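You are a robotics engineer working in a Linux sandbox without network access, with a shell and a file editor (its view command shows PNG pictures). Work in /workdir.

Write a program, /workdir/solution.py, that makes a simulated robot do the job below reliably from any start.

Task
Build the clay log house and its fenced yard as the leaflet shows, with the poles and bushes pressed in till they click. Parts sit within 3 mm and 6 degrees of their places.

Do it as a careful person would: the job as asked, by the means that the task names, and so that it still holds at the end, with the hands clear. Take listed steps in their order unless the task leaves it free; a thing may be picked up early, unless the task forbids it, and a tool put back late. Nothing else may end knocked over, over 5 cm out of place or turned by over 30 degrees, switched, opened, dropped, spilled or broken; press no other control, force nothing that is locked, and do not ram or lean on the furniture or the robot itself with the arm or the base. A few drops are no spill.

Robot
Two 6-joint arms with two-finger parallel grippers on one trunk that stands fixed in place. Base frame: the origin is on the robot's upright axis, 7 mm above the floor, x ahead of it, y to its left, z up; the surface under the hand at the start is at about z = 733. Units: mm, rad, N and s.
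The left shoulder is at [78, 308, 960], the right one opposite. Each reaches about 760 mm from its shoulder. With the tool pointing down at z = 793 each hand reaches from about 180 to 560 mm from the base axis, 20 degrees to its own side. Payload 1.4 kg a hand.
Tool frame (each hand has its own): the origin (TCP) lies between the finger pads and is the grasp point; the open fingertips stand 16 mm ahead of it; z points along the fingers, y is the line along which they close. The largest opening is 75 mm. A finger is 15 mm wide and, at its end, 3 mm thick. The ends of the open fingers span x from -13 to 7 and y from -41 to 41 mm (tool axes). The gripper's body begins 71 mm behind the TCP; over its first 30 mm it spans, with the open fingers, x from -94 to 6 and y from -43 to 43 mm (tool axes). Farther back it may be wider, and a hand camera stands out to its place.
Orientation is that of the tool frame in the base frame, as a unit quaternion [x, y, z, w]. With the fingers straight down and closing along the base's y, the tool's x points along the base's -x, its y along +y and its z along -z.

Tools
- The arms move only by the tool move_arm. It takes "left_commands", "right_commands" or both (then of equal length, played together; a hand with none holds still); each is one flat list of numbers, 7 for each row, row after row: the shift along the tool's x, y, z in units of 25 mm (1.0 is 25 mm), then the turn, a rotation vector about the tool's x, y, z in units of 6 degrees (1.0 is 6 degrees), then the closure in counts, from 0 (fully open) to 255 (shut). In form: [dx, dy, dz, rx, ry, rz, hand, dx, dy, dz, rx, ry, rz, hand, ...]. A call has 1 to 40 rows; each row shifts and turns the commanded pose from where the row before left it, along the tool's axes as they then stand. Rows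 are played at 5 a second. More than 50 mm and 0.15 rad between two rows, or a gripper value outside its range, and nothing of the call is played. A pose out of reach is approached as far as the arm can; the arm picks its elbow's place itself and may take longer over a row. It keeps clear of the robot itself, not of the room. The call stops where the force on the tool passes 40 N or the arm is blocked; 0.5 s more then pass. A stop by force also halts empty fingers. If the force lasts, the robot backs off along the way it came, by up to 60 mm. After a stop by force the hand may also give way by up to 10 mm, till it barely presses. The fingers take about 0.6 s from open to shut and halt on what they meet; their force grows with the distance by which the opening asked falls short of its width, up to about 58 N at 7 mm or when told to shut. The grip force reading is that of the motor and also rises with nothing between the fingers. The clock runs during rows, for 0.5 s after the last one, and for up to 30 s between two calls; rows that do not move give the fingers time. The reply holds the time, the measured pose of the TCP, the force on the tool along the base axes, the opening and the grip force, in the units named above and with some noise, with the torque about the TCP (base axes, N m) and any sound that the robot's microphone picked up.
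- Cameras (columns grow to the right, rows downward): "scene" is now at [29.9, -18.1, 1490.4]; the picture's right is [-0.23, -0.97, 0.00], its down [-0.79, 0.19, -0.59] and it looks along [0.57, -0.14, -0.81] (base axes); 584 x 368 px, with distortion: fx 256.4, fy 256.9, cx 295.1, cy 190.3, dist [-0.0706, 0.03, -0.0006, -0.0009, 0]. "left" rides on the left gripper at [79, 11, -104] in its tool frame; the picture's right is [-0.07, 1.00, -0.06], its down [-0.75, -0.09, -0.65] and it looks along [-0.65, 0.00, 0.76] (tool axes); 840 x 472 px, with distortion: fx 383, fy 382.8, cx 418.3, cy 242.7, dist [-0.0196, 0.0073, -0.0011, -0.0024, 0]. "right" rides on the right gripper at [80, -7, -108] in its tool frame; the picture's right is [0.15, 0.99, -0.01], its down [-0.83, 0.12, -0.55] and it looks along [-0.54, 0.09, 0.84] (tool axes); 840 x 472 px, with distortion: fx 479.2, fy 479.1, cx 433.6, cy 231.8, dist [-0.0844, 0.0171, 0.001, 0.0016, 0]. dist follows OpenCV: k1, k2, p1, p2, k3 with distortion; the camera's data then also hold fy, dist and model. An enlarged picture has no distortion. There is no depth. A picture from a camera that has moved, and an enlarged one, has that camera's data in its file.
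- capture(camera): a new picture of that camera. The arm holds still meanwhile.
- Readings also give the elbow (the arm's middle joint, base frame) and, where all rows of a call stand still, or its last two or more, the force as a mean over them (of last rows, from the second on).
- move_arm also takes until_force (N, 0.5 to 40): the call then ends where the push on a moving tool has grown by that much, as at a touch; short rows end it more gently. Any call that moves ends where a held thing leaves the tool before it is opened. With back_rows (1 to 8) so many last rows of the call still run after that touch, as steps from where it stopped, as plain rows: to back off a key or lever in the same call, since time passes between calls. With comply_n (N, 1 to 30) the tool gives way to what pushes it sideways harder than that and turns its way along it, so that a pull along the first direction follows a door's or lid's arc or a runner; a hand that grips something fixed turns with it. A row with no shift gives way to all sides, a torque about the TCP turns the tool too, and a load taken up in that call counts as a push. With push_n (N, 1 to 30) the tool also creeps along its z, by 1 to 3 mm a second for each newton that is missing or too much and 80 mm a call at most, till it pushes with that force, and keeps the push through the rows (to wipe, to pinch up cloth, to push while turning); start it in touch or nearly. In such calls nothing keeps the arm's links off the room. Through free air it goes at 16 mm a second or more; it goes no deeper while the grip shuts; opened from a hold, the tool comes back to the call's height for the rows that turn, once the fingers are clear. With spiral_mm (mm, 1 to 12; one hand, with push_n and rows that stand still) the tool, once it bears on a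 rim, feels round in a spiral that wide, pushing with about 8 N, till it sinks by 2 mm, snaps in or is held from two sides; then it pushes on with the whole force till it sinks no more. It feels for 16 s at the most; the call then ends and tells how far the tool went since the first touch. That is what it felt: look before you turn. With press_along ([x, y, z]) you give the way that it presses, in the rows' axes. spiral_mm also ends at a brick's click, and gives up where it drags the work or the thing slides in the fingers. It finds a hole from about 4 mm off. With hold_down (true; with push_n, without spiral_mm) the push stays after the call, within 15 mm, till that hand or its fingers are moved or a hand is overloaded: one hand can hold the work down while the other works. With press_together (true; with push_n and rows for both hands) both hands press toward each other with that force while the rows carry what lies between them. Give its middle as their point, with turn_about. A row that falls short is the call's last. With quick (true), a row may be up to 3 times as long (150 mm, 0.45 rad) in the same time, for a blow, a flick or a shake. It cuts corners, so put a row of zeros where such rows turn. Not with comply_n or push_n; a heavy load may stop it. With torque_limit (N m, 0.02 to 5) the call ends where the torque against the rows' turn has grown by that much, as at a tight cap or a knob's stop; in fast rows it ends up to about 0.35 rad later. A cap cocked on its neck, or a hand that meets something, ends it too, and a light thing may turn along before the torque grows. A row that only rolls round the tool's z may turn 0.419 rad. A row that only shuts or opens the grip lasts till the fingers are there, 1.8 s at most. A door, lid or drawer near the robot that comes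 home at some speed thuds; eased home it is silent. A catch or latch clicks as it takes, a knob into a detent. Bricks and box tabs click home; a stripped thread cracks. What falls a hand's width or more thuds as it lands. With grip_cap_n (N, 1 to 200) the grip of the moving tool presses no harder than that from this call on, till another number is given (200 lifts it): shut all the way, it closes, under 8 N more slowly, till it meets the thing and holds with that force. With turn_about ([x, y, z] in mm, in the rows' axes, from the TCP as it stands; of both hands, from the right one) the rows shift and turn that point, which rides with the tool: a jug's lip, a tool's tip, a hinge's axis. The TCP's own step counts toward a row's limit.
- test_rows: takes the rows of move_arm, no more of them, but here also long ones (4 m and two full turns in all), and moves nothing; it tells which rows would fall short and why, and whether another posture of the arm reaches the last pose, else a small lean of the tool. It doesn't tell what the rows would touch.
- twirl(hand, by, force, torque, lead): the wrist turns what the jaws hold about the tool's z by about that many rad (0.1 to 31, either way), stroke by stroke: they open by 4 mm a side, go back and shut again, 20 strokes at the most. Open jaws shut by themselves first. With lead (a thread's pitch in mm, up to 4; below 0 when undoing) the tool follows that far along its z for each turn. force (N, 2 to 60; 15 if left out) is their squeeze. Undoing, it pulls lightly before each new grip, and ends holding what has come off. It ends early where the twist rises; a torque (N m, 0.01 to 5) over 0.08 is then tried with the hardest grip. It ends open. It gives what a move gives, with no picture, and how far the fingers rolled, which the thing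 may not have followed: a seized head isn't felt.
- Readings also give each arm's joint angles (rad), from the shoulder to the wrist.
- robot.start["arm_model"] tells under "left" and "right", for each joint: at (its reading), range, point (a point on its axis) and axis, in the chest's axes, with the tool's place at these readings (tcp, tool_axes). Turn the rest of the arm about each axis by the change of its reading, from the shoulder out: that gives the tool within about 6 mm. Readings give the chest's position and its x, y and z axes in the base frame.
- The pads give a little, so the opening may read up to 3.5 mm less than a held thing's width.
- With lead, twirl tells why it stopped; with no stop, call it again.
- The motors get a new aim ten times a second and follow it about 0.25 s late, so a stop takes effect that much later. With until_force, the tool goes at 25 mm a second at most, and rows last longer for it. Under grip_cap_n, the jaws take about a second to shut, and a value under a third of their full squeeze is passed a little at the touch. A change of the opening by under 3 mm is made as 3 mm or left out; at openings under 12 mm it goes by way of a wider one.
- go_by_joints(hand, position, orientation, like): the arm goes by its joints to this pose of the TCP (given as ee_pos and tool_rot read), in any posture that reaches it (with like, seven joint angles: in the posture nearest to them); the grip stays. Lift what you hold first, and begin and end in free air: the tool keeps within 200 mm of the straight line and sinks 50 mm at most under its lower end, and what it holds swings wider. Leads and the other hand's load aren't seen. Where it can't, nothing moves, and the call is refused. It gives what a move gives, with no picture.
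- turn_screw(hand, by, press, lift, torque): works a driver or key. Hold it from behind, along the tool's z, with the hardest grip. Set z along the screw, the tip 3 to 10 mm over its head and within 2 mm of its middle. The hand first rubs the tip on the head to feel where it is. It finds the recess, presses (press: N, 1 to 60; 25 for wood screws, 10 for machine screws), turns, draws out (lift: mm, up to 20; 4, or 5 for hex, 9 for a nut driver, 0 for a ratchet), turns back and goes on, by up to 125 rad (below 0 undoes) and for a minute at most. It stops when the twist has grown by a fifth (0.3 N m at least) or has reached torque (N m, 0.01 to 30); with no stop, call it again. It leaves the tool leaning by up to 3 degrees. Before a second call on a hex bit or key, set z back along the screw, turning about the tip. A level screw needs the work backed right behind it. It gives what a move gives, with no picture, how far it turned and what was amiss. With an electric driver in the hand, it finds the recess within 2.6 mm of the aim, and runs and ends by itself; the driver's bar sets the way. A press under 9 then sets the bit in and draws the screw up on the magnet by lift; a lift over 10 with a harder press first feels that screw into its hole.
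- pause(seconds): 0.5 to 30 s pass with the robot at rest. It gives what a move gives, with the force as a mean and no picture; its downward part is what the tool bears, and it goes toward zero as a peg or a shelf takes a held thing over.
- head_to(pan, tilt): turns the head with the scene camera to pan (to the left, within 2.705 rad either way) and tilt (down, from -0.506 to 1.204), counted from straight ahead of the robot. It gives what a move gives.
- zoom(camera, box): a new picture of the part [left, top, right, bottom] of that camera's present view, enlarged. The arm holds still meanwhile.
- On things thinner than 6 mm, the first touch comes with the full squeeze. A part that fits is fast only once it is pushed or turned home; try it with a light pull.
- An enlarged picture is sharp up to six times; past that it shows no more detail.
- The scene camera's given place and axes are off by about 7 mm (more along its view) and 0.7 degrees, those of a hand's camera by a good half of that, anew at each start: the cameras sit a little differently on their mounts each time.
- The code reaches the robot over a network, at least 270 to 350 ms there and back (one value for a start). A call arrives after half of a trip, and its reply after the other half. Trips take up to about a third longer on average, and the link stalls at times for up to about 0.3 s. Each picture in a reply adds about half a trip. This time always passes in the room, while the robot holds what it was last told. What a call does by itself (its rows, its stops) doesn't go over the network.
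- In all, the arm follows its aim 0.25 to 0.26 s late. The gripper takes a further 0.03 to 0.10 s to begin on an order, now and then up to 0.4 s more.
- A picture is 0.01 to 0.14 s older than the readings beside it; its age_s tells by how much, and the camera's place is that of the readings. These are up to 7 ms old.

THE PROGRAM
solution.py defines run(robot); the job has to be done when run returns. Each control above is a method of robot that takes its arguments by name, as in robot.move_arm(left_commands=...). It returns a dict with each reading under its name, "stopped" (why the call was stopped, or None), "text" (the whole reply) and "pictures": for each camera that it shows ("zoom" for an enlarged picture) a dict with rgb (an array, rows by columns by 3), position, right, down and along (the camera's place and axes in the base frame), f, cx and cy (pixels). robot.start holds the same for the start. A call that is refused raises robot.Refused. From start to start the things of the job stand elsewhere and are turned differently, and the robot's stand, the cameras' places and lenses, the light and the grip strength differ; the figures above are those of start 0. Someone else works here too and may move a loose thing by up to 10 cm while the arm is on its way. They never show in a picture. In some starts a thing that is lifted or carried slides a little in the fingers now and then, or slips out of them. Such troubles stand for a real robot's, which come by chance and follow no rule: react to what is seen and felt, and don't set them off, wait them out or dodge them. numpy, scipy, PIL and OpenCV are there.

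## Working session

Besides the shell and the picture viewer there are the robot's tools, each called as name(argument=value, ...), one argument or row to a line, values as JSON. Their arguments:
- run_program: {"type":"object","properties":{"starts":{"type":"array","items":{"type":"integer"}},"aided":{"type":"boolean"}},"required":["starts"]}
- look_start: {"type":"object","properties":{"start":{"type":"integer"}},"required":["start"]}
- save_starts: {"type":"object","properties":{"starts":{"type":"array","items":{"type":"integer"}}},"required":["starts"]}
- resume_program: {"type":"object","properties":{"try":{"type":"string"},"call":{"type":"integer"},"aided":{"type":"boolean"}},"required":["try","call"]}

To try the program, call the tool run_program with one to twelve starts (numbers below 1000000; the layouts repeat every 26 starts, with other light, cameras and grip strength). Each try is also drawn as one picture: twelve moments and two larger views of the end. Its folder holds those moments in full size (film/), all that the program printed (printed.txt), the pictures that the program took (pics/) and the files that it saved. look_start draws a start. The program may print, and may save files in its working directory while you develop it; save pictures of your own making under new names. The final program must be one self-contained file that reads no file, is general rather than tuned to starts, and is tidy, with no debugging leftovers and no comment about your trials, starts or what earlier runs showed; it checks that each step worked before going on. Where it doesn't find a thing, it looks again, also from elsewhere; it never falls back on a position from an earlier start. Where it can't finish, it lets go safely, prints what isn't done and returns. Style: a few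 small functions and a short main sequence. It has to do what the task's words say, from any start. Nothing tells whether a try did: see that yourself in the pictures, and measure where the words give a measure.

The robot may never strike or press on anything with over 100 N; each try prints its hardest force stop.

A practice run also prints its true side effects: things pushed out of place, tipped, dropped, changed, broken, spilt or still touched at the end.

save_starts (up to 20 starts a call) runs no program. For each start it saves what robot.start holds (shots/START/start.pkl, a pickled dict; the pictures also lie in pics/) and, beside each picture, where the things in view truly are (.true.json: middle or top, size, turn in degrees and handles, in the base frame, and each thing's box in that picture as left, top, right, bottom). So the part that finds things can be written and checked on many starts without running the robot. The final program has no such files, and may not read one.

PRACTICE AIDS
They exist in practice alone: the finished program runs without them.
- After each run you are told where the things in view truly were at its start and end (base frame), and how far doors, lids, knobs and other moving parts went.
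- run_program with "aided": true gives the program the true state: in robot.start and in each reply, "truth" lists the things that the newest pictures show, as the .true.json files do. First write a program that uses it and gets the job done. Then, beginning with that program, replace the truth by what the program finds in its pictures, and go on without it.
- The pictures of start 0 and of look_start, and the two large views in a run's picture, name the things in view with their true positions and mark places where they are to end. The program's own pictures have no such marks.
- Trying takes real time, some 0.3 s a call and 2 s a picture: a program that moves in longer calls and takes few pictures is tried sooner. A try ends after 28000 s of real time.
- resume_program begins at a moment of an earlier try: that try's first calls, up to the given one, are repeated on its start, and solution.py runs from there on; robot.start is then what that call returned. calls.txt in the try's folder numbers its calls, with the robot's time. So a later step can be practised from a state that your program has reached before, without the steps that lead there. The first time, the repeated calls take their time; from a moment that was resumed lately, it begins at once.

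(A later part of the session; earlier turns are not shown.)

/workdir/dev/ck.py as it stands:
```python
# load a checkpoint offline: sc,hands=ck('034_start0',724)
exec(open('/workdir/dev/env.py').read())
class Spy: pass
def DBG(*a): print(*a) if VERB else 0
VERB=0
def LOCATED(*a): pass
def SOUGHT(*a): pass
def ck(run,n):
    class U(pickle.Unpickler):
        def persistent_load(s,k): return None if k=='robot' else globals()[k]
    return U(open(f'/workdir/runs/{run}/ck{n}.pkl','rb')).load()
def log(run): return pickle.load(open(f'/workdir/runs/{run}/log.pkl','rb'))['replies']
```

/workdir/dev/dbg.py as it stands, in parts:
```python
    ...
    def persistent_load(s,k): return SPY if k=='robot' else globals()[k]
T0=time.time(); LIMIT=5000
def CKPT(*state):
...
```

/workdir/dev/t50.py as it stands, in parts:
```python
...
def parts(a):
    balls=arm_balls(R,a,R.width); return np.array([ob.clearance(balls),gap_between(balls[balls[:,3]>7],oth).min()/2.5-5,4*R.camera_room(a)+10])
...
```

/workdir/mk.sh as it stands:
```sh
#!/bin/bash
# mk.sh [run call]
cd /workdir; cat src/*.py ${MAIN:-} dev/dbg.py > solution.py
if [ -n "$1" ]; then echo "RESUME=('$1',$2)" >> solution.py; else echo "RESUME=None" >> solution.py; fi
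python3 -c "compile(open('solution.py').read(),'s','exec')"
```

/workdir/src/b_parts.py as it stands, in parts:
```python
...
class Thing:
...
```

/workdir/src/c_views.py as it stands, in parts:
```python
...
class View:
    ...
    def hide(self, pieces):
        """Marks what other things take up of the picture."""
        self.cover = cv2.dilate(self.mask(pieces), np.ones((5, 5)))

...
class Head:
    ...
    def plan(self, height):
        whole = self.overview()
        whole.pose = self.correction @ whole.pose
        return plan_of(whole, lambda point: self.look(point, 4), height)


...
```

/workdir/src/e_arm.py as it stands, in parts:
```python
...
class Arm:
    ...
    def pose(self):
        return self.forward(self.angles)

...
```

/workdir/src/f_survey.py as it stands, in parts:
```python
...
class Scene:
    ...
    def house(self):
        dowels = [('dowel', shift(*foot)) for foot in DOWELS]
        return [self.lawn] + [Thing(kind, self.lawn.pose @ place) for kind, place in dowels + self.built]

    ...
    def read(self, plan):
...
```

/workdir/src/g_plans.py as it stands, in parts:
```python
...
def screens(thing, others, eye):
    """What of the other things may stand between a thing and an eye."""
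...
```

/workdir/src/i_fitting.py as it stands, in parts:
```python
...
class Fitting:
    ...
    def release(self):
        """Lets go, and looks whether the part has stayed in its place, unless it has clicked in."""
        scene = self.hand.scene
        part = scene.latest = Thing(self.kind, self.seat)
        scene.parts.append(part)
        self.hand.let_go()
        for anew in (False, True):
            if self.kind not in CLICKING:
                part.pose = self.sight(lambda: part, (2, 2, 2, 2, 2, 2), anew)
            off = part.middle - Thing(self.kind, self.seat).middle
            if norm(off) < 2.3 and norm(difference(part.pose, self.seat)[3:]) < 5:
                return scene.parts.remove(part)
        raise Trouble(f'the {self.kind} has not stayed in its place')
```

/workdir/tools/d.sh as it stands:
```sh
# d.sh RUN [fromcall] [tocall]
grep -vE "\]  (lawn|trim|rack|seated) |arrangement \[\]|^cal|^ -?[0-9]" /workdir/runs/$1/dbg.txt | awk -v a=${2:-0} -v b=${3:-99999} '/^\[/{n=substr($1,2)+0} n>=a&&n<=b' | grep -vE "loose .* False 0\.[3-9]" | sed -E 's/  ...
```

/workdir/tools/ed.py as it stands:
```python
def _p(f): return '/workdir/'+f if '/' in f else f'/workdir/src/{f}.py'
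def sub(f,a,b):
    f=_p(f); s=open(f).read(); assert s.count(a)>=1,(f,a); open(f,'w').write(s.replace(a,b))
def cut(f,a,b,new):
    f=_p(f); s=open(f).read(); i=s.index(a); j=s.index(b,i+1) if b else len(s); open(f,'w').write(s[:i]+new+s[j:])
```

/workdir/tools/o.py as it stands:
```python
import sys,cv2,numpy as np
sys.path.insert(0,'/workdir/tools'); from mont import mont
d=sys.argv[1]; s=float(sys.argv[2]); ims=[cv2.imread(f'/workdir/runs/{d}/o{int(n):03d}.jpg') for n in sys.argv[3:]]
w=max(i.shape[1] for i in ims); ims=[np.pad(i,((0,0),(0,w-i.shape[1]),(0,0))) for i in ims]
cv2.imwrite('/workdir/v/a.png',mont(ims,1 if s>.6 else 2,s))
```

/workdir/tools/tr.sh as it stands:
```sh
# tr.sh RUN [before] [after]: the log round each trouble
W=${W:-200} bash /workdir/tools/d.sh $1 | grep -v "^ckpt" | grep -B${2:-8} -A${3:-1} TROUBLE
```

```bash
cd /workdir && chmod +x tools/*.sh; for r in 27 31 28 43; do echo "== $r"; W=190 tools/tr.sh 039_start$r 9 5 | grep -v "seated\|ckpt" | head -48; done
```

```text
== 27
[781] gripped [-0.7 0.6 0.8 -0.1 0.3 -0 ] 11.1
[782] fetched roof half right 0.06
[790] located #63 roof half 0.41 [-1.3 0.4 -0.9 0.1 0.7 -0.6] 0.41 0.41 0.41 0.41 true[0.1 -0.4 -0.3] yaw 0 tilt 1/2
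[792] located #64 roof half 0.39 [-1.4 0.3 -0.9 0.1 0.8 -0.5] 0.39 0.39 0.39 0.39 0.39 true[0.2 -0.3 -0.3] yaw 0 tilt 1/2
[796] landed [0.2 -0.4 -6.1 0.1 -0.1 0.2] [4.1, 3.3, 3.4]
[797] pushed 5 [-0.7 -0 -0.4 -0 -0 0.1] [3.9, 3.3, 5.9] []
[805] located #65 roof half 0.44 [-0.9 -3.5 -0.1 -1.5 -0.3 0.3] 0.44 0.47 0.46 0.47 true[-0.6 2.4 -0 ] yaw -0 tilt 0/2
[809] located #66 roof half 0.44 [-0.6 -3.1 0.5 -1.7 -0.9 0.4] 0.43 0.46 0.46 0.45 0.46 true[-0.4 1.9 -0.6] yaw -0 tilt 0/2
[816] located #67 roof half 0.46 [0.1 -0.4 0.4 -0.7 0 -0 ] 0.43 0.42 0.46 0.43 true[-0.7 2.4 -0.4] yaw -0 tilt 0/2
[816] TROUBLE Trouble('the roof half has not stayed in its place') release < place_part | 
[822] sought #68 roof half 0.4 [431.3 -19.8 814.2 -0.1 -1.2 3 ] true[0.3 0.2 -0.7] yaw 1 tilt 0/1
[837] surveyed; missing [] wall [566 1.4]
[841] located #69 roof half 0.47 [-0.6 1.2 -0.4 -0.1 1 1 ] 0.48 0.47 0.47 0.47 true[0.3 -1 -0.3] yaw -0 tilt 0/0
[845] gripped [0.8 -0.5 -0.9 -0.1 0.1 -0 ] 11.1
[846] fetched roof half right 0.06
[852] located #70 roof half 0.39 [-1.3 0.9 -0.4 -0 2.1 -0.5] 0.40 0.40 0.40 0.40 true[-0.2 -0.3 0.1] yaw 1 tilt 1/3
[853] located #71 roof half 0.41 [-1.5 1.1 -0.3 -0.1 2.2 -0.7] 0.42 0.42 0.42 0.42 0.42 true[-0 -0.4 0.1] yaw 1 tilt 1/3
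[857] landed [0.7 0.3 -5.5 -0.2 0.4 0.1] [2.9, 3.2, 1.6]
[858] pushed 5 [-1.6 -0.4 -0.9 -0.2 0.1 0.2] [-1.8, -0.4, 4.6] []
[866] located #72 roof half 0.42 [-1.6 -2.7 1.2 -1.5 0.5 -0.5] 0.42 0.42 0.44 0.44 true[-0.3 0.6 -1.3] yaw -0 tilt 0/2
[867] located #73 roof half 0.42 [-1.5 -3.3 0.9 -1.7 0.4 -0.3] 0.43 0.45 0.44 0.44 0.45 true[-0.4 1.1 -1 ] yaw -1 tilt 0/2
[876] located #74 roof half 0.42 [0.3 -0.2 -0.6 0.1 -0.8 0.1] 0.42 0.40 0.42 0.43 true[-0.2 1.4 -0.5] yaw -1 tilt 0/2
[877] located #75 roof half 0.45 [0.5 -0.6 -0.5 0 -1.1 0.3] 0.45 0.42 0.44 0.41 0.43 true[-0.2 1.7 -0.5] yaw -1 tilt 0/2
[877] TROUBLE Trouble('the roof half has not stayed in its place') release < place_part | 
[883] sought #76 roof half 0.41 [431 -21.1 814.4 -0.1 -1.3 2.6] true[0.7 0.5 -0.9] yaw 0 tilt 0/1
[898] surveyed; missing [] wall [566 1.4]
[902] located #77 roof half 0.45 [-0.5 -0.1 0.4 0.2 0.6 1.5] 0.44 0.36 0.45 0.45 true[0.9 0.7 -1.2] yaw -1 tilt 0/1
[908] gripped [2.6 0.2 -1.2 0.2 -0.3 0 ] 11.5
[909] fetched roof half left 0.95
== 31
[782] gripped [0.3 0.1 1.6 0 0.2 0.1] 11.1
[783] fetched roof half right 0.02
[789] located #63 roof half 0.5 [1.3 -0.5 2.8 0.2 -0.8 0.1] 0.50 0.50 0.51 0.51 true[-0.4 -0.1 -0.2] yaw 0 tilt 1/1
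[793] landed [-0.4 0.9 -4.4 0.5 0.4 -0.2] [1.1, 0.3, 1.7]
[794] probed [-0.3 0.7 -1.1 -0.2 -0.2 -0.2] [-0.4, -0.1, 5.8]
[795] pushed 5 [-0.7 0.3 -1 -0.1 -0.1 0.1] [-2.8, -3.3, 6.6] []
[801] located #64 roof half 0.53 [-0.8 -0.2 -0.1 0.5 -0.1 -0.2] 0.52 0.53 0.52 0.52 true[0.2 -0.2 -0.1] yaw 0 tilt 0/0
[801] ===== roof half
[806] located #65 roof half 0.13 [-9.1 1.8 -1.4 1.5 1.1 6 ] 0.10 0.14 0.14 0.14 true[-46 -7.9 -3.6] yaw -3 tilt 0/4
[806] TROUBLE Lost('the roof half is not where it was') examine < fetch < place_part | 
[811] sought #66 roof half 0.48 [557.4 -268.2 746.2 -1.2 1.7 -2.5] true[0 2.9 0.3] yaw 0 tilt 0/2
[826] surveyed; missing [] wall [516 0.]
[830] located #67 roof half 0.43 [-1.2 1.3 0.8 1.3 0.8 -0.2] 0.44 0.41 0.44 0.42 true[0.7 2.3 -0.5] yaw 1 tilt 0/2
[834] gripped [-1.3 -0.5 0.7 -0.2 0.3 -0.1] 11.1
[835] fetched roof half right 0.63
== 28
[120] located #3 short fence 0.64 [2.3 -0.7 -1.8 0.2 -0.4 0.3] 0.65 0.64 0.65 0.64 true[-79.4 0.5 1.5] yaw -0 tilt 0/0
[125] gripped [-0.2 -1.3 -0.2 -0.1 0.1 -0.2] 5.6
[128] hauled [0 -40.] [2.4 -44.6 0.3 -1.4 -0.3 -0.5] [1.9, 1.1, 0.6]
[134] arrangement [('lawn', array([-198., -36.])), ('wall rack', array([-110, 0]))]
[134] ===== aside bush
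[138] located #4 bush 0.6 [7.6 11.1 7.6 59.3 -58 0 ] 0.45 0.47 
[144] gripped [-0.3 -0.7 -0.7 -0.2 0.3 -0.1] 22.4
[154] ===== drag lawn [-198.1 -36 ] right dowel [-198.1 -36 ]
[165] gripped [-0.4 0.7 0.2 0.1 -0 0.1] 3.6
[175] TROUBLE Trouble('stopped in row 3 (right hand): the held thing left the tool; the commanded pose is now the measured one') heed < play < haul < shove < drag < bring_near | time_s: 256.
[184] sought #5 bush 0.6 [413.5 -368.1 754.6 49.9 -9.6 0 ] 
[199] surveyed; missing [] wall [568 -7.3]
[199] arrangement [('wall rack', array([-110, 0]))]
[199] ===== drag wall rack [-110 0] left lower side wall [-110 0.]
[203] located #6 lower side wall 0.7 [3.1 4.3 -0.8 2 0.5 -1.3] 0.28 0.72 0.72 0.72 true[-5.1 -7.5 1 ] yaw 0 tilt 0/4
--
[509] located #33 long fence 0.59 [-1.7 -0.1 -1 0.1 0.4 0.2] 0.59 0.19 0.59 0.22 true[1.2 0.2 0.1] yaw 0 tilt 0/0
[513] landed [-0.4 -0.8 -8.6 -0.4 -0.1 0.1] [-0.6, 0.4, 1.8]
[514] pushed 5 [-0.1 -0.6 -0.4 -0.3 -0.2 0 ] [2.9, 2.6, 4.8] []
[520] located #34 long fence 0.64 [-0.4 0.3 0.6 -0 -0.3 -0 ] 0.65 0.65 0.65 0.65 true[0.6 0.6 -0.1] yaw 0 tilt 0/0
[520] ===== bush
[527] located #35 bush 0.6 [3.2 6.3 3.6 57 -43.5 -0 ] 0.56 0.47 
[531] gripped [-1.7 1.3 -1.1 0.3 0.5 -0.1] 21.2
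[532] fetched bush right 2.79
[536] located #36 bush 0.6 [2.4 2.5 -1.1 8.5 0.7 0 ] 0.32 
[537] TROUBLE Trouble('the bush has slid too far in the fingers') measure < insert < _dropping < place_part | 
[554] surveyed; missing [] wall [568 -7.3]
[554] fetched bush right 5.26
[565] located #37 bush 0.6 [6.6 -4.7 8.5 -34.9 -90.2 -0 ] 0.36 0.51 
[571] located #38 bush 0.6 [-0.9 -0.5 -0.7 -2.8 0.4 -0 ] 0.42 0.37 
[578] gripped [-1.1 -0.5 2.7 -0.2 0.6 -0 ] 20.8
--
[838] fetched gable left 0.1
[842] located #59 gable 0.74 [-1 0.1 -0.3 0.1 0.3 0.1] 0.74 0.17 0.74 0.36 true[-0.8 0.6 0.7] yaw -1 tilt 1/1
[846] landed [-0.2 -0 -3.6 0.4 0.2 -0.1] [-1.4, 0.1, 1.4]
[847] probed [1.3 0.3 -2.2 0.4 -0.1 -0 ] [2.8, -3.5, 7.9]
[848] pushed 5 [1.2 0.7 -1.7 0.2 0.2 -0.2] [-0.2, -1.6, 2.9] []
[854] located #60 gable 0.69 [0.4 -0.3 0 0.3 -0.1 -0.1] 0.69 0.70 0.69 0.69 true[-0.9 0.5 0.8] yaw -1 tilt 0/0
[854] ===== beam
[861] located #61 beam 0.4 [3.9 -0.7 -8.7 -0.4 1.7 -1.5] 0.34 0.36 0.36 0.48 true[-524.4 167.2 -4.2] yaw -34 tilt 75/1
[869] gripped [-0.5 -0.5 3.9 -0.6 0.1 0 ] 0.0
[869] TROUBLE Lost('the fingers miss the beam') grasp < take < fetch < place_part | 
[878] sought #62 beam 0.53 [437.4 261.8 741.8 -8.2 6.5 -87.2] true[526.5 -155.8 -38.8] yaw -33 tilt 75/9
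[893] surveyed; missing [] wall [568 -7.3]
[897] located #63 beam 0.57 [-8.4 -1.6 0.9 0.1 1.1 1.4] 0.55 0.59 0.59 0.58 true[531.5 -167.5 -29.5] yaw -34 tilt 75/9
[905] gripped [-0.8 1.4 5.9 0.3 -0 0.1] 0.0
[905] TROUBLE Lost('the fingers miss the beam') grasp < take < fetch < place_part | 
[914] sought #64 beam 0.53 [437.9 262.9 741.8 2 0.1 94.9] true[-520.8 180.6 2.5] yaw -35 tilt 75/2
== 43
[488] landed [0.7 -0.6 -6.7 -0.2 0.1 0.1] [0.0, 0.4, 1.8]
[489] pushed 10 [0.5 1.9 -2.4 0.3 0.1 -0 ] [1.2, 1.0, 7.9] []
[490] pushed 18 [-0.6 3.7 -4.5 1 0.2 -0 ] [-1.0, -1.6, 14.1] ['heard: snap']
[494] ===== bush
[499] located #36 bush 0.6 [-7.7 -4.9 -0.4 -0.7 0.8 -0 ] 0.46 0.47 
[506] located #37 bush 0.6 [7.8 4 -0.9 0.3 -0.8 0 ] 0.38 0.51 
[512] gripped [0.7 -0 -0.1 -0.1 -0.3 -0.1] 22.1
[513] fetched bush left 3.7
[517] located #38 bush 0.6 [-6.6 -2.2 1.3 -9.6 2.1 0 ] 0.44 
[518] TROUBLE Trouble('the bush has slid too far in the fingers') measure < insert < _dropping < place_part | 
[535] surveyed; missing [] wall [548 -1.8]
[535] fetched bush left 9.04
[550] located #39 bush 0.6 [-1.3 3.7 -2.4 -26.4 -5.4 0 ] 0.45 0.41 
[561] gripped [1.8 -0 1.2 -0.1 -0.5 -0.1] 21.1
[562] fetched bush left 2.4
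```

```bash
cd /workdir && python3 tools/o.py 039_start27 0.95 65 67 
```

```text
(no output)
```

View /workdir/v/a.png

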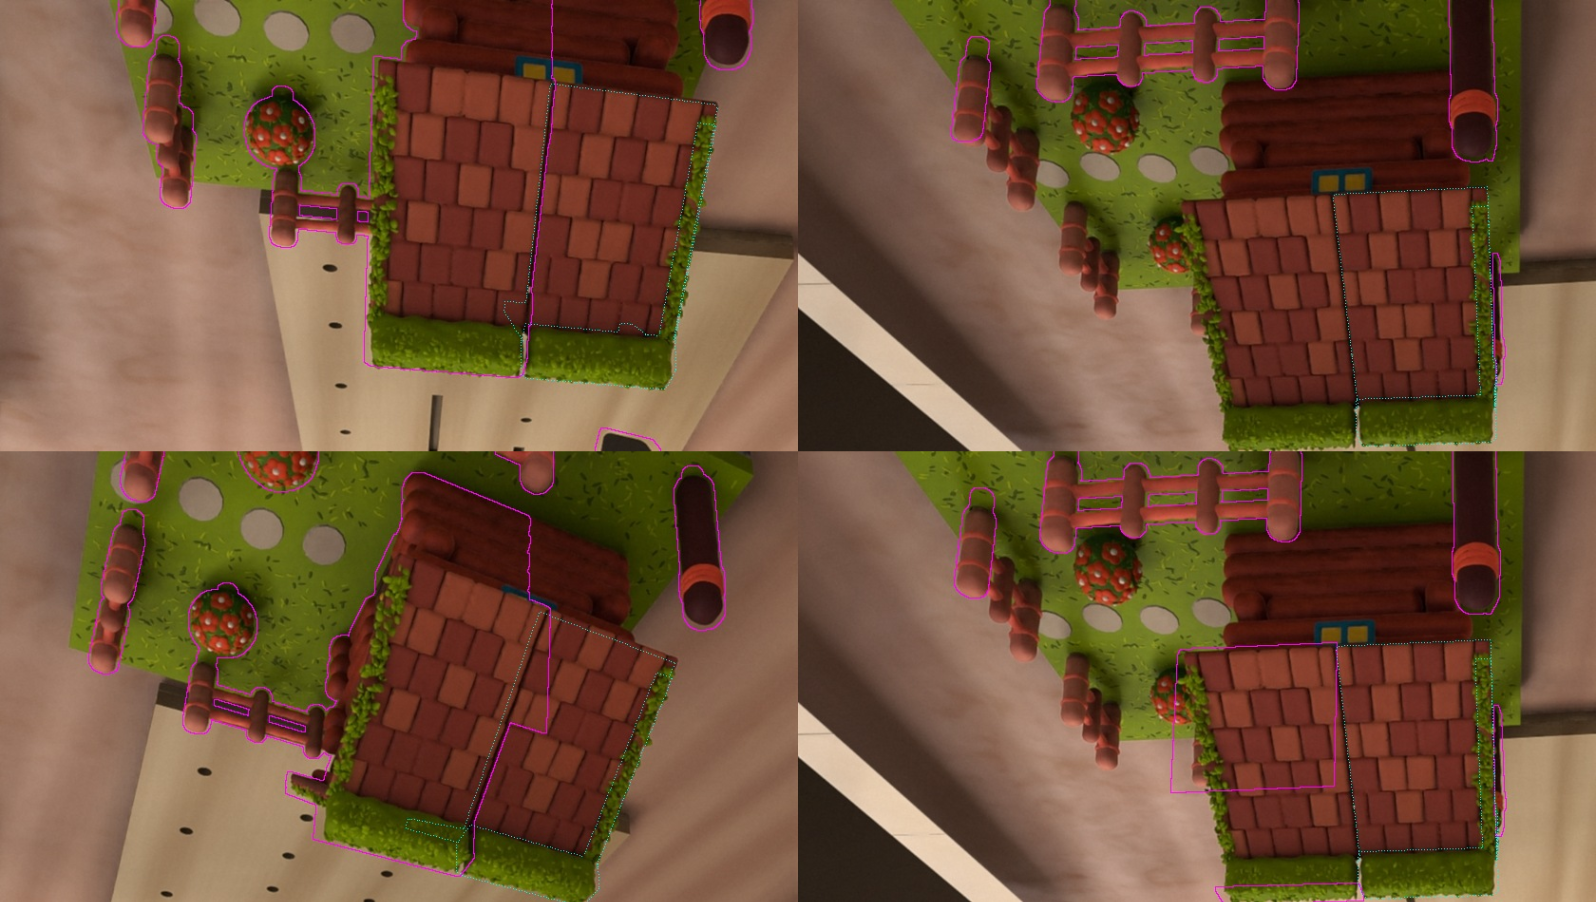

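```bash
cd /workdir && cat > /tmp/e1.py <<'E'
exec(open('/workdir/tools/ed.py').read())
sub('i_fitting',"""            off = part.middle - Thing(self.kind, self.seat).middle
            if norm(off) < 2.3""","""            off = (part.middle - Thing(self.kind, self.seat).middle) @ self.seat[:3, :3]
            if norm(off * (1, 0.7, 1)) < 2.3""")
E
python3 /tmp/e1.py; ./mk.sh 039_start35 778; cat > dev/t57.py <<'E'
exec(open('/workdir/dev/ck.py').read())
sc,hands=ck('039_start27',816)
p=sc.parts[0]; t=time.time(); 
s=screens(p,sc.house[1:]+sc.fixtures[1:2],(hands[0].pose@hands[0].mount)[:3,3]); print(len(s),sum(map(len,s)),time.time()-t)
t=time.time(); sc.plan.hide(s); print(time.time()-t)
p=sc.house[8]; t=time.time(); 
s=screens(p,sc.house[1:]+sc.fixtures[1:2],(hands[0].pose@hands[0].mount)[:3,3]); print(len(s),sum(map(len,s)),time.time()-t)
t=time.time(); sc.plan.hide(s); print(time.time()-t)
E
python3 dev/t57.py
```

```text
27 15152 0.008933782577514648
0.0026204586029052734
101 63442 0.012464761734008789
0.007994413375854492
```

resume_program(
  try="039_start35",
  call=778,
  aided=true,
)

```text
start 35: the program ran to its end; ended at 1288 s after 125 calls; force stops 0; side effects: none; picture: runs/040_start35/film.png
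truly, at the start (base frame, mm): log house lawn middle [496.0, -29.0, 786.0], turned -110.0 degrees; lower side wall middle [516.0, 382.0, 770.0], turned 72.0 degrees; lower side wall middle [551.0, 116.0, 765.0], turned -27.0 degrees; doorway wall middle [567.0, 351.0, 770.0], turned -107.0 degrees; plain end wall middle [530.0, 235.0, 770.0], turned 72.0 degrees; window wall middle [626.0, 347.0, 765.0], turned 72.0 degrees; window wall middle [585.0, 217.0, 765.0], turned 72.0 degrees; log gable middle [682.0, 329.0, 783.0], turned 72.0 degrees; log gable middle [640.0, 199.0, 783.0], turned 72.0 degrees; plank door middle [401.0, -400.0, 769.0], turned 65.0 degrees; ridge beam middle [215.0, -134.0, 752.0], turned 124.0 degrees; roof half middle [536.0, -259.0, 791.0], turned 81.0 degrees; roof half middle [466.0, -387.0, 791.0], turned 63.0 degrees; long fence middle [481.0, -224.0, 772.0], turned 65.0 degrees; long fence middle [438.0, -320.0, 772.0], turned 65.0 degrees; short fence middle [439.0, -187.0, 772.0], turned 65.0 degrees
truly, at the end (base frame, mm): log house lawn middle [351.0, -4.0, 786.0], turned -111.0 degrees; lower side wall middle [371.0, -56.0, 782.0], turned -21.0 degrees; lower side wall middle [402.0, 22.0, 782.0], turned -21.0 degrees; doorway wall middle [356.0, -5.0, 782.0], turned 69.0 degrees; window wall middle [403.0, 22.0, 814.0], turned -21.0 degrees; log gable middle [418.0, -29.0, 832.0], turned -111.0 degrees; log gable middle [356.0, -5.0, 832.0], turned 69.0 degrees; plank door middle [356.0, -6.0, 774.0], turned -112.0 degrees; roof half middle [411.0, -26.0, 853.0], turned 69.0 degrees; roof half middle [363.0, -7.0, 853.0], turned -111.0 degrees; long fence middle [370.0, 77.0, 777.0], turned -21.0 degrees; long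 fence middle [310.0, -76.0, 777.0], turned -21.0 degrees; short fence middle [256.0, -13.0, 777.0], turned 69.0 degrees; short fence middle [287.0, 67.0, 777.0], turned -111.0 degrees; corner pole middle [460.0, 42.0, 791.0], turned 43.0 degrees; corner pole middle [400.0, -111.0, 791.0], turned 112.0 degrees
real s 277 cpu 15
```

```bash
cd /workdir && W=150 tools/d.sh 040_start35 | grep "located\|TROUBLE" ; ./mk.sh 039_start28 854
```

```text
[785] located #1 beam 0.61 [3.1 4.2 -1.9 0.1 -1 0.4] 0.14 0.62 0.62 0.62 true[-2.1 -4.4 1.8] yaw -0 tilt 0/2
[798] located #2 beam 0.63 [2.6 -0.1 2.5 0 0.9 0 ] 0.64 0.64 0.64 0.64 true[-0.5 0.4 -1 ] yaw -0 tilt 8/1
[810] located #3 beam 0.69 [-1.9 0.3 0.2 -0.2 -0 0.3] 0.71 0.71 0.71 0.71 true[-0 0.6 -0.2] yaw -0 tilt 15/0
[815] located #4 roof half 0.42 [-0.3 -3.9 -5.2 -1.5 -1.6 0.6] 0.34 0.46 0.42 0.42 true[0.2 1.1 2.7] yaw -1 tilt 0/1
[828] located #5 roof half 0.49 [2.4 1 0.9 0.4 -1.4 -0.7] 0.49 0.49 0.49 0.50 true[-0.1 -0.3 -0.2] yaw -0 tilt 2/2
[840] located #6 roof half 0.53 [0.7 -0.4 -0 -0.4 -0.4 0.3] 0.53 0.53 0.53 0.53 true[-0.5 -1.3 -0.1] yaw -0 tilt 0/1
[845] located #7 roof half 0.46 [-0.8 -1.4 -1.6 -1.2 -0.4 0.5] 0.45 0.47 0.40 0.40 true[-0.3 -0.4 0.6] yaw -1 tilt 0/2
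[859] located #8 roof half 0.47 [-1.2 1.3 -0.3 0.1 0.2 0.2] 0.47 0.47 0.47 0.47 true[0.3 -0.2 -0.3] yaw -1 tilt 1/2
[873] located #9 roof half 0.48 [-0.5 0.3 0.3 0.3 0.1 0.7] 0.48 0.48 0.48 0.48 true[0.7 0.8 -0.5] yaw -1 tilt 0/0
```

resume_program(
  try="039_start28",
  call=854,
  aided=true,
)

```text
start 28: the program ran to its end; ended at 1573 s after 223 calls; force stops 0; side effects: none; picture: runs/041_start28/film.png
truly, at the start (base frame, mm): log house lawn middle [560.0, -7.0, 774.0], turned -8.0 degrees; lower side wall middle [486.0, 395.0, 758.0], turned 93.0 degrees; lower side wall middle [602.0, 401.0, 758.0], turned -87.0 degrees; doorway wall middle [551.0, 262.0, 758.0], turned 93.0 degrees; plain end wall middle [544.0, 398.0, 758.0], turned 93.0 degrees; window wall middle [493.0, 259.0, 753.0], turned -87.0 degrees; window wall middle [609.0, 265.0, 753.0], turned 93.0 degrees; log gable middle [660.0, 404.0, 772.0], turned 93.0 degrees; log gable middle [667.0, 268.0, 772.0], turned 93.0 degrees; plank door middle [478.0, -384.0, 757.0], turned 73.0 degrees; ridge beam middle [353.0, -251.0, 748.0], turned 145.0 degrees; roof half middle [616.0, -205.0, 773.0], turned 86.0 degrees; roof half middle [534.0, -363.0, 780.0], turned 64.0 degrees; long fence middle [535.0, -200.0, 760.0], turned 73.0 degrees; long fence middle [504.0, -300.0, 760.0], turned 73.0 degrees; short fence middle [488.0, -167.0, 760.0], turned 73.0 degrees
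truly, at the end (base frame, mm): log house lawn middle [402.0, 59.0, 774.0], turned -18.0 degrees; lower side wall middle [453.0, 82.0, 771.0], turned -108.0 degrees; lower side wall middle [372.0, 108.0, 771.0], turned 72.0 degrees; doorway wall middle [403.0, 64.0, 771.0], turned -18.0 degrees; plain end wall middle [423.0, 127.0, 771.0], turned 163.0 degrees; window wall middle [373.0, 108.0, 802.0], turned 72.0 degrees; window wall middle [453.0, 82.0, 802.0], turned 72.0 degrees; log gable middle [403.0, 64.0, 820.0], turned 163.0 degrees; log gable middle [423.0, 127.0, 820.0], turned 162.0 degrees; roof half middle [405.0, 71.0, 841.0], turned -18.0 degrees; roof half middle [420.0, 118.0, 841.0], turned 162.0 degrees; long fence middle [320.0, 72.0, 765.0], turned 72.0 degrees; long fence middle [476.0, 23.0, 765.0], turned 72.0 degrees; short fence middle [416.0, -36.0, 765.0], turned -18.0 degrees; short fence middle [335.0, -10.0, 765.0], turned 163.0 degrees; corner pole middle [505.0, 115.0, 781.0], turned 23.0 degrees
the fingers miss the beam; looking again
the fingers miss the beam; looking again
real s 558 cpu 70
```

```bash
cd /workdir; grep -h "real s" runs/039*/printed.txt; sed -i 's/LIMIT=5000/LIMIT=9000/; s/^TRIES=7/TRIES=8/' dev/dbg.py; ./mk.sh; df -h /workdir | tail -1; du -sh runs
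```

```text
real s 2151 cpu 246
real s 2221 cpu 297
real s 2062 cpu 225
real s 2171 cpu 274
real s 1834 cpu 137
real s 1969 cpu 166
/dev/vda        252G   22G   61G  26% /
20G	runs
```

run_program(
  starts=[32,33,34,38,40,41,42,44],
  aided=true,
)

```text
start 32: the program ran to its end; ended at 1332 s after 915 calls; force stops 0; side effects: none; picture: runs/042_start32/film.png
truly, at the start (base frame, mm): log house lawn middle [536.0, 69.0, 786.0], turned 80.0 degrees; lower side wall middle [428.0, 439.0, 770.0], turned 94.0 degrees; lower side wall middle [439.0, 303.0, 770.0], turned 94.0 degrees; doorway wall middle [485.0, 455.0, 770.0], turned 96.0 degrees; plain end wall middle [497.0, 308.0, 770.0], turned 94.0 degrees; window wall middle [544.0, 448.0, 765.0], turned 94.0 degrees; window wall middle [554.0, 312.0, 765.0], turned 94.0 degrees; log gable middle [602.0, 452.0, 783.0], turned 94.0 degrees; log gable middle [612.0, 317.0, 783.0], turned 94.0 degrees; plank door middle [572.0, -351.0, 769.0], turned 91.0 degrees; ridge beam middle [326.0, -303.0, 752.0], turned -54.0 degrees; roof half middle [613.0, -138.0, 785.0], turned -87.0 degrees; roof half middle [656.0, -322.0, 791.0], turned -124.0 degrees; long fence middle [569.0, -158.0, 772.0], turned 91.0 degrees; long fence middle [571.0, -263.0, 772.0], turned 91.0 degrees; short fence middle [515.0, -142.0, 772.0], turned 91.0 degrees
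truly, at the end (base frame, mm): log house lawn middle [363.0, -17.0, 786.0], turned 86.0 degrees; lower side wall middle [328.0, 28.0, 783.0], turned -4.0 degrees; lower side wall middle [322.0, -57.0, 783.0], turned -4.0 degrees; doorway wall middle [358.0, -17.0, 783.0], turned -94.0 degrees; plain end wall middle [292.0, -12.0, 783.0], turned -94.0 degrees; window wall middle [328.0, 28.0, 814.0], turned -4.0 degrees; log gable middle [292.0, -13.0, 832.0], turned 86.0 degrees; log gable middle [359.0, -18.0, 832.0], turned -94.0 degrees; plank door middle [358.0, -17.0, 774.0], turned -94.0 degrees; roof half middle [299.0, -13.0, 853.0], turned -94.0 degrees; roof half middle [351.0, -17.0, 853.0], turned 86.0 degrees; long fence middle [382.0, 64.0, 777.0], turned 176.0 degrees; long fence middle [369.0, -100.0, 777.0], turned -4.0 degrees; short fence middle [452.0, 20.0, 777.0], turned 86.0 degrees; short fence middle [446.0, -66.0, 777.0], turned -93.0 degrees; corner pole middle [285.0, 70.0, 791.0], turned 22.0 degrees
real s 1701 cpu 136

start 33: the program ran to its end; ended at 1557 s after 1052 calls; force stops 1, the hardest at 40 N; side effects: none; picture: runs/042_start33/film.png
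truly, at the start (base frame, mm): log house lawn middle [510.0, -95.0, 788.0], turned -99.0 degrees; lower side wall middle [458.0, 260.0, 772.0], turned 96.0 degrees; lower side wall middle [472.0, 125.0, 772.0], turned 96.0 degrees; doorway wall middle [516.0, 267.0, 772.0], turned 96.0 degrees; plain end wall middle [530.0, 131.0, 772.0], turned 96.0 degrees; window wall middle [573.0, 273.0, 768.0], turned 96.0 degrees; window wall middle [588.0, 137.0, 768.0], turned 96.0 degrees; log gable middle [631.0, 279.0, 786.0], turned 96.0 degrees; log gable middle [645.0, 143.0, 786.0], turned 96.0 degrees; plank door middle [412.0, -506.0, 771.0], turned 80.0 degrees; ridge beam middle [290.0, -439.0, 767.0], turned -80.0 degrees; roof half middle [497.0, -363.0, 794.0], turned 93.0 degrees; roof half middle [508.0, -530.0, 787.0], turned 152.0 degrees; long fence middle [445.0, -316.0, 774.0], turned 80.0 degrees; long fence middle [427.0, -419.0, 774.0], turned 80.0 degrees; short fence middle [394.0, -290.0, 774.0], turned 80.0 degrees
truly, at the end (base frame, mm): log house lawn middle [356.0, -23.0, 788.0], turned -97.0 degrees; lower side wall middle [399.0, 14.0, 785.0], turned -7.0 degrees; lower side wall middle [389.0, -70.0, 785.0], turned 173.0 degrees; doorway wall middle [361.0, -24.0, 785.0], turned 83.0 degrees; plain end wall middle [427.0, -32.0, 785.0], turned 83.0 degrees; window wall middle [399.0, 14.0, 816.0], turned -7.0 degrees; log gable middle [362.0, -23.0, 835.0], turned 83.0 degrees; plank door middle [361.0, -24.0, 776.0], turned -97.0 degrees; roof half middle [419.0, -30.0, 855.0], turned 83.0 degrees; roof half middle [368.0, -24.0, 855.0], turned -97.0 degrees; long fence middle [335.0, -103.0, 779.0], turned 173.0 degrees; long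 fence middle [354.0, 59.0, 779.0], turned -7.0 degrees; short fence middle [266.0, -56.0, 779.0], turned -97.0 degrees; short fence middle [276.0, 30.0, 779.0], turned -97.0 degrees; corner pole middle [450.0, 48.0, 794.0], turned 132.0 degrees; corner pole middle [430.0, -115.0, 794.0], turned -49.0 degrees
stopped in row 1 (left hand): the force on the tool passed its limit at 40 N (the readings are from after the stop); the commanded pose is now the measured one; looking again
the window wall is not where it was; looking again
real s 1828 cpu 219

start 34: the program ran to its end; ended at 1245 s after 876 calls; force stops 0; side effects: none; picture: runs/042_start34/film.png
truly, at the start (base frame, mm): log house lawn middle [571.0, -3.0, 782.0], turned -96.0 degrees; lower side wall middle [674.0, 334.0, 766.0], turned 69.0 degrees; lower side wall middle [517.0, 249.0, 766.0], turned 69.0 degrees; doorway wall middle [620.0, 355.0, 766.0], turned 69.0 degrees; plain end wall middle [571.0, 228.0, 766.0], turned 69.0 degrees; window wall middle [566.0, 376.0, 762.0], turned 69.0 degrees; window wall middle [626.0, 207.0, 762.0], turned 69.0 degrees; log gable middle [728.0, 314.0, 780.0], turned -111.0 degrees; log gable middle [680.0, 187.0, 780.0], turned 69.0 degrees; plank door middle [472.0, -433.0, 765.0], turned 76.0 degrees; ridge beam middle [380.0, -397.0, 761.0], turned 97.0 degrees; roof half middle [608.0, -247.0, 781.0], turned 53.0 degrees; roof half middle [540.0, -394.0, 788.0], turned 87.0 degrees; long fence middle [519.0, -245.0, 768.0], turned 76.0 degrees; long fence middle [494.0, -347.0, 768.0], turned 76.0 degrees; short fence middle [471.0, -216.0, 768.0], turned 76.0 degrees
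truly, at the end (base frame, mm): log house lawn middle [348.0, -30.0, 782.0], turned -93.0 degrees; lower side wall middle [384.0, -73.0, 779.0], turned -3.0 degrees; lower side wall middle [388.0, 11.0, 779.0], turned -3.0 degrees; doorway wall middle [352.0, -31.0, 779.0], turned -92.0 degrees; plain end wall middle [419.0, -33.0, 779.0], turned -92.0 degrees; window wall middle [384.0, -74.0, 810.0], turned -3.0 degrees; window wall middle [387.0, 10.0, 810.0], turned 178.0 degrees; log gable middle [419.0, -33.0, 829.0], turned 88.0 degrees; log gable middle [353.0, -31.0, 829.0], turned -92.0 degrees; plank door middle [352.0, -30.0, 770.0], turned 87.0 degrees; roof half middle [411.0, -33.0, 849.0], turned 88.0 degrees; roof half middle [359.0, -31.0, 849.0], turned -92.0 degrees; long fence middle [340.0, 53.0, 773.0], turned -3.0 degrees; long fence middle [332.0, -111.0, 773.0], turned -2.0 degrees; short fence middle [260.0, -69.0, 773.0], turned 88.0 degrees; short fence middle [264.0, 17.0, 773.0], turned 87.0 degrees
the bush has slid too far in the fingers; looking again
real s 1791 cpu 168

start 38: the program ran to its end; ended at 1322 s after 946 calls; force stops 0; side effects: none; picture: runs/042_start38/film.png
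truly, at the start (base frame, mm): log house lawn middle [561.0, 60.0, 771.0], turned 169.0 degrees; lower side wall middle [460.0, 432.0, 755.0], turned 80.0 degrees; lower side wall middle [437.0, 298.0, 755.0], turned 80.0 degrees; doorway wall middle [517.0, 423.0, 755.0], turned 80.0 degrees; plain end wall middle [494.0, 289.0, 755.0], turned 80.0 degrees; window wall middle [574.0, 413.0, 751.0], turned 80.0 degrees; window wall middle [551.0, 279.0, 751.0], turned 80.0 degrees; log gable middle [631.0, 403.0, 769.0], turned 80.0 degrees; log gable middle [608.0, 269.0, 769.0], turned 80.0 degrees; plank door middle [579.0, -364.0, 754.0], turned 96.0 degrees; ridge beam middle [522.0, -339.0, 749.0], turned 96.0 degrees; roof half middle [635.0, -180.0, 777.0], turned 97.0 degrees; roof half middle [630.0, -337.0, 775.0], turned 96.0 degrees; long fence middle [560.0, -172.0, 758.0], turned 96.0 degrees; long fence middle [570.0, -276.0, 758.0], turned 96.0 degrees; short fence middle [504.0, -160.0, 758.0], turned 96.0 degrees
truly, at the end (base frame, mm): log house lawn middle [371.0, -26.0, 771.0], turned 167.0 degrees; lower side wall middle [321.0, -54.0, 768.0], turned -103.0 degrees; lower side wall middle [403.0, -72.0, 768.0], turned -103.0 degrees; doorway wall middle [369.0, -31.0, 768.0], turned -13.0 degrees; plain end wall middle [355.0, -95.0, 768.0], turned -13.0 degrees; window wall middle [321.0, -54.0, 800.0], turned -103.0 degrees; window wall middle [404.0, -72.0, 800.0], turned 77.0 degrees; log gable middle [354.0, -96.0, 818.0], turned -13.0 degrees; log gable middle [370.0, -31.0, 818.0], turned 167.0 degrees; plank door middle [369.0, -31.0, 759.0], turned -13.0 degrees; ridge beam middle [363.0, -63.0, 848.0], turned -104.0 degrees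; roof half middle [356.0, -89.0, 839.0], turned -13.0 degrees; roof half middle [368.0, -39.0, 839.0], turned 166.0 degrees; long fence middle [453.0, -33.0, 763.0], turned -103.0 degrees; long fence middle [293.0, 4.0, 763.0], turned -102.0 degrees; short fence middle [348.0, 67.0, 763.0], turned 167.0 degrees
real s 1689 cpu 149

start 40: the program ran to its end; ended at 1265 s after 870 calls; force stops 0; side effects: none; picture: runs/042_start40/film.png
truly, at the start (base frame, mm): log house lawn middle [566.0, -15.0, 782.0], turned -108.0 degrees; lower side wall middle [499.0, -255.0, 766.0], turned 86.0 degrees; lower side wall middle [490.0, -391.0, 766.0], turned 86.0 degrees; doorway wall middle [557.0, -259.0, 766.0], turned 86.0 degrees; plain end wall middle [548.0, -395.0, 766.0], turned 86.0 degrees; window wall middle [615.0, -263.0, 762.0], turned 86.0 degrees; window wall middle [606.0, -399.0, 762.0], turned 86.0 degrees; log gable middle [673.0, -267.0, 780.0], turned 86.0 degrees; log gable middle [663.0, -403.0, 780.0], turned 86.0 degrees; plank door middle [512.0, 175.0, 765.0], turned 91.0 degrees; ridge beam middle [420.0, -270.0, 748.0], turned -42.0 degrees; roof half middle [575.0, 362.0, 788.0], turned -77.0 degrees; roof half middle [567.0, 220.0, 788.0], turned -90.0 degrees; long fence middle [508.0, 368.0, 768.0], turned 91.0 degrees; long fence middle [510.0, 263.0, 768.0], turned 91.0 degrees; short fence middle [454.0, 384.0, 768.0], turned 91.0 degrees
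truly, at the end (base frame, mm): log house lawn middle [348.0, 21.0, 782.0], turned -106.0 degrees; lower side wall middle [372.0, -30.0, 779.0], turned -16.0 degrees; lower side wall middle [396.0, 51.0, 779.0], turned 164.0 degrees; doorway wall middle [352.0, 20.0, 779.0], turned -106.0 degrees; plain end wall middle [416.0, 1.0, 779.0], turned 74.0 degrees; window wall middle [396.0, 50.0, 810.0], turned -16.0 degrees; window wall middle [373.0, -30.0, 810.0], turned -16.0 degrees; log gable middle [417.0, 1.0, 829.0], turned 74.0 degrees; log gable middle [353.0, 20.0, 829.0], turned 74.0 degrees; plank door middle [352.0, 20.0, 770.0], turned 74.0 degrees; ridge beam middle [384.0, 11.0, 858.0], turned 164.0 degrees; roof half middle [408.0, 4.0, 849.0], turned 74.0 degrees; roof half middle [360.0, 18.0, 849.0], turned -106.0 degrees; long fence middle [360.0, 103.0, 773.0], turned 164.0 degrees; long fence middle [314.0, -54.0, 773.0], turned -16.0 degrees; short fence middle [277.0, 86.0, 773.0], turned -107.0 degrees
the fingers miss the dowel; looking again
real s 1551 cpu 159

start 41: the program ran to its end; ended at 1269 s after 860 calls; force stops 0; side effects: none; picture: runs/042_start41/film.png
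truly, at the start (base frame, mm): log house lawn middle [522.0, 75.0, 779.0], turned -72.0 degrees; lower side wall middle [463.0, 464.0, 763.0], turned -77.0 degrees; lower side wall middle [380.0, 305.0, 763.0], turned 103.0 degrees; doorway wall middle [406.0, 451.0, 763.0], turned 103.0 degrees; plain end wall middle [437.0, 318.0, 763.0], turned 103.0 degrees; window wall middle [350.0, 438.0, 759.0], turned -77.0 degrees; window wall middle [493.0, 331.0, 759.0], turned 103.0 degrees; log gable middle [519.0, 477.0, 777.0], turned 103.0 degrees; log gable middle [550.0, 344.0, 777.0], turned 103.0 degrees; plank door middle [607.0, -331.0, 762.0], turned 96.0 degrees; ridge beam middle [550.0, -307.0, 757.0], turned 96.0 degrees; roof half middle [654.0, -148.0, 785.0], turned -85.0 degrees; roof half middle [669.0, -285.0, 785.0], turned 96.0 degrees; long fence middle [585.0, -139.0, 766.0], turned 96.0 degrees; long fence middle [597.0, -244.0, 766.0], turned 96.0 degrees; short fence middle [530.0, -128.0, 766.0], turned 96.0 degrees
truly, at the end (base frame, mm): log house lawn middle [356.0, -14.0, 779.0], turned -71.0 degrees; lower side wall middle [378.0, 38.0, 776.0], turned -161.0 degrees; lower side wall middle [405.0, -41.0, 776.0], turned -161.0 degrees; doorway wall middle [360.0, -12.0, 776.0], turned -71.0 degrees; plain end wall middle [423.0, 9.0, 776.0], turned -71.0 degrees; window wall middle [378.0, 39.0, 808.0], turned -161.0 degrees; window wall middle [406.0, -41.0, 808.0], turned 20.0 degrees; log gable middle [423.0, 10.0, 826.0], turned -71.0 degrees; log gable middle [361.0, -12.0, 826.0], turned 109.0 degrees; plank door middle [361.0, -13.0, 767.0], turned -71.0 degrees; ridge beam middle [391.0, -1.0, 856.0], turned 19.0 degrees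; roof half middle [368.0, -9.0, 847.0], turned -71.0 degrees; roof half middle [416.0, 8.0, 847.0], turned 109.0 degrees; long fence middle [318.0, 60.0, 771.0], turned 19.0 degrees; long fence middle [372.0, -95.0, 771.0], turned -161.0 degrees; short fence middle [289.0, -82.0, 771.0], turned -71.0 degrees
real s 1554 cpu 157

start 42: the program ran to its end; ended at 1598 s after 1054 calls; force stops 0; side effects: none; picture: runs/042_start42/film.png
truly, at the start (base frame, mm): log house lawn middle [518.0, 55.0, 774.0], turned -86.0 degrees; lower side wall middle [520.0, -197.0, 758.0], turned -85.0 degrees; lower side wall middle [635.0, -186.0, 758.0], turned -84.0 degrees; doorway wall middle [591.0, -327.0, 758.0], turned -84.0 degrees; plain end wall middle [577.0, -191.0, 758.0], turned -84.0 degrees; window wall middle [533.0, -332.0, 753.0], turned -84.0 degrees; window wall middle [649.0, -321.0, 753.0], turned -84.0 degrees; log gable middle [475.0, -338.0, 771.0], turned -84.0 degrees; log gable middle [462.0, -203.0, 771.0], turned 97.0 degrees; plank door middle [504.0, 458.0, 757.0], turned -92.0 degrees; ridge beam middle [566.0, 428.0, 753.0], turned -93.0 degrees; roof half middle [431.0, 283.0, 779.0], turned -94.0 degrees; roof half middle [435.0, 421.0, 779.0], turned -92.0 degrees; long fence middle [497.0, 265.0, 760.0], turned -92.0 degrees; long fence middle [500.0, 370.0, 760.0], turned -92.0 degrees; short fence middle [550.0, 246.0, 760.0], turned -92.0 degrees
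truly, at the end (base frame, mm): log house lawn middle [373.0, 35.0, 774.0], turned -87.0 degrees; lower side wall middle [408.0, 79.0, 770.0], turned -176.0 degrees; lower side wall middle [413.0, -6.0, 770.0], turned -177.0 degrees; doorway wall middle [378.0, 35.0, 770.0], turned -87.0 degrees; log gable middle [378.0, 36.0, 820.0], turned 94.0 degrees; plank door middle [378.0, 35.0, 762.0], turned 93.0 degrees; ridge beam middle [410.0, 38.0, 850.0], turned -177.0 degrees; roof half middle [385.0, 36.0, 841.0], turned -87.0 degrees; roof half middle [436.0, 39.0, 841.0], turned 93.0 degrees; long fence middle [366.0, -48.0, 765.0], turned 3.0 degrees; long fence middle [356.0, 116.0, 765.0], turned 4.0 degrees; short fence middle [285.0, 73.0, 765.0], turned 93.0 degrees; short fence middle [290.0, -14.0, 765.0], turned 93.0 degrees; corner pole middle [452.0, 122.0, 779.0], turned -113.0 degrees; corner pole middle [462.0, -42.0, 779.0], turned -7.0 degrees; rose bush middle [328.0, -10.0, 760.0], turned 138.0 degrees
stopped in row 7 (right hand): the held thing left the tool; the commanded pose is now the measured one; looking again
stopped in row 6 (right hand): the held thing left the tool; the commanded pose is now the measured one; looking again
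real s 1970 cpu 252

start 44: the program ran to its end; ended at 1364 s after 933 calls; force stops 0; side effects: none; picture: runs/042_start44/film.png
truly, at the start (base frame, mm): log house lawn middle [550.0, 32.0, 775.0], turned -99.0 degrees; lower side wall middle [578.0, 246.0, 759.0], turned 92.0 degrees; lower side wall middle [463.0, 242.0, 759.0], turned 92.0 degrees; doorway wall middle [521.0, 464.0, 754.0], turned -7.0 degrees; plain end wall middle [521.0, 244.0, 759.0], turned 92.0 degrees; window wall middle [573.0, 382.0, 755.0], turned 92.0 degrees; window wall middle [457.0, 378.0, 755.0], turned -88.0 degrees; log gable middle [631.0, 384.0, 773.0], turned 92.0 degrees; log gable middle [636.0, 248.0, 773.0], turned 92.0 degrees; plank door middle [530.0, -392.0, 758.0], turned -92.0 degrees; ridge beam middle [478.0, -359.0, 753.0], turned 87.0 degrees; roof half middle [600.0, -216.0, 781.0], turned 78.0 degrees; roof half middle [587.0, -365.0, 781.0], turned 97.0 degrees; long fence middle [542.0, -199.0, 761.0], turned 87.0 degrees; long fence middle [536.0, -304.0, 761.0], turned 87.0 degrees; short fence middle [489.0, -179.0, 761.0], turned -92.0 degrees
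truly, at the end (base frame, mm): log house lawn middle [356.0, -31.0, 775.0], turned -89.0 degrees; lower side wall middle [395.0, -72.0, 772.0], turned 1.0 degrees; doorway wall middle [361.0, -31.0, 772.0], turned -89.0 degrees; plain end wall middle [427.0, -30.0, 772.0], turned -89.0 degrees; window wall middle [393.0, 12.0, 803.0], turned -179.0 degrees; window wall middle [395.0, -73.0, 803.0], turned -178.0 degrees; log gable middle [427.0, -29.0, 822.0], turned -89.0 degrees; log gable middle [361.0, -31.0, 822.0], turned -88.0 degrees; plank door middle [361.0, -31.0, 763.0], turned -88.0 degrees; roof half middle [368.0, -31.0, 842.0], turned -88.0 degrees; roof half middle [419.0, -30.0, 842.0], turned 92.0 degrees; long fence middle [346.0, -113.0, 766.0], turned -179.0 degrees; long fence middle [343.0, 50.0, 766.0], turned -179.0 degrees; short fence middle [271.0, -76.0, 766.0], turned -89.0 degrees; short fence middle [269.0, 10.0, 766.0], turned -89.0 degrees; corner pole middle [438.0, 53.0, 780.0], turned 158.0 degrees
the doorway wall is not where it was; looking again
no bush is in sight; looking again
no bush can be brought to its place; looking again
real s 1687 cpu 233
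```

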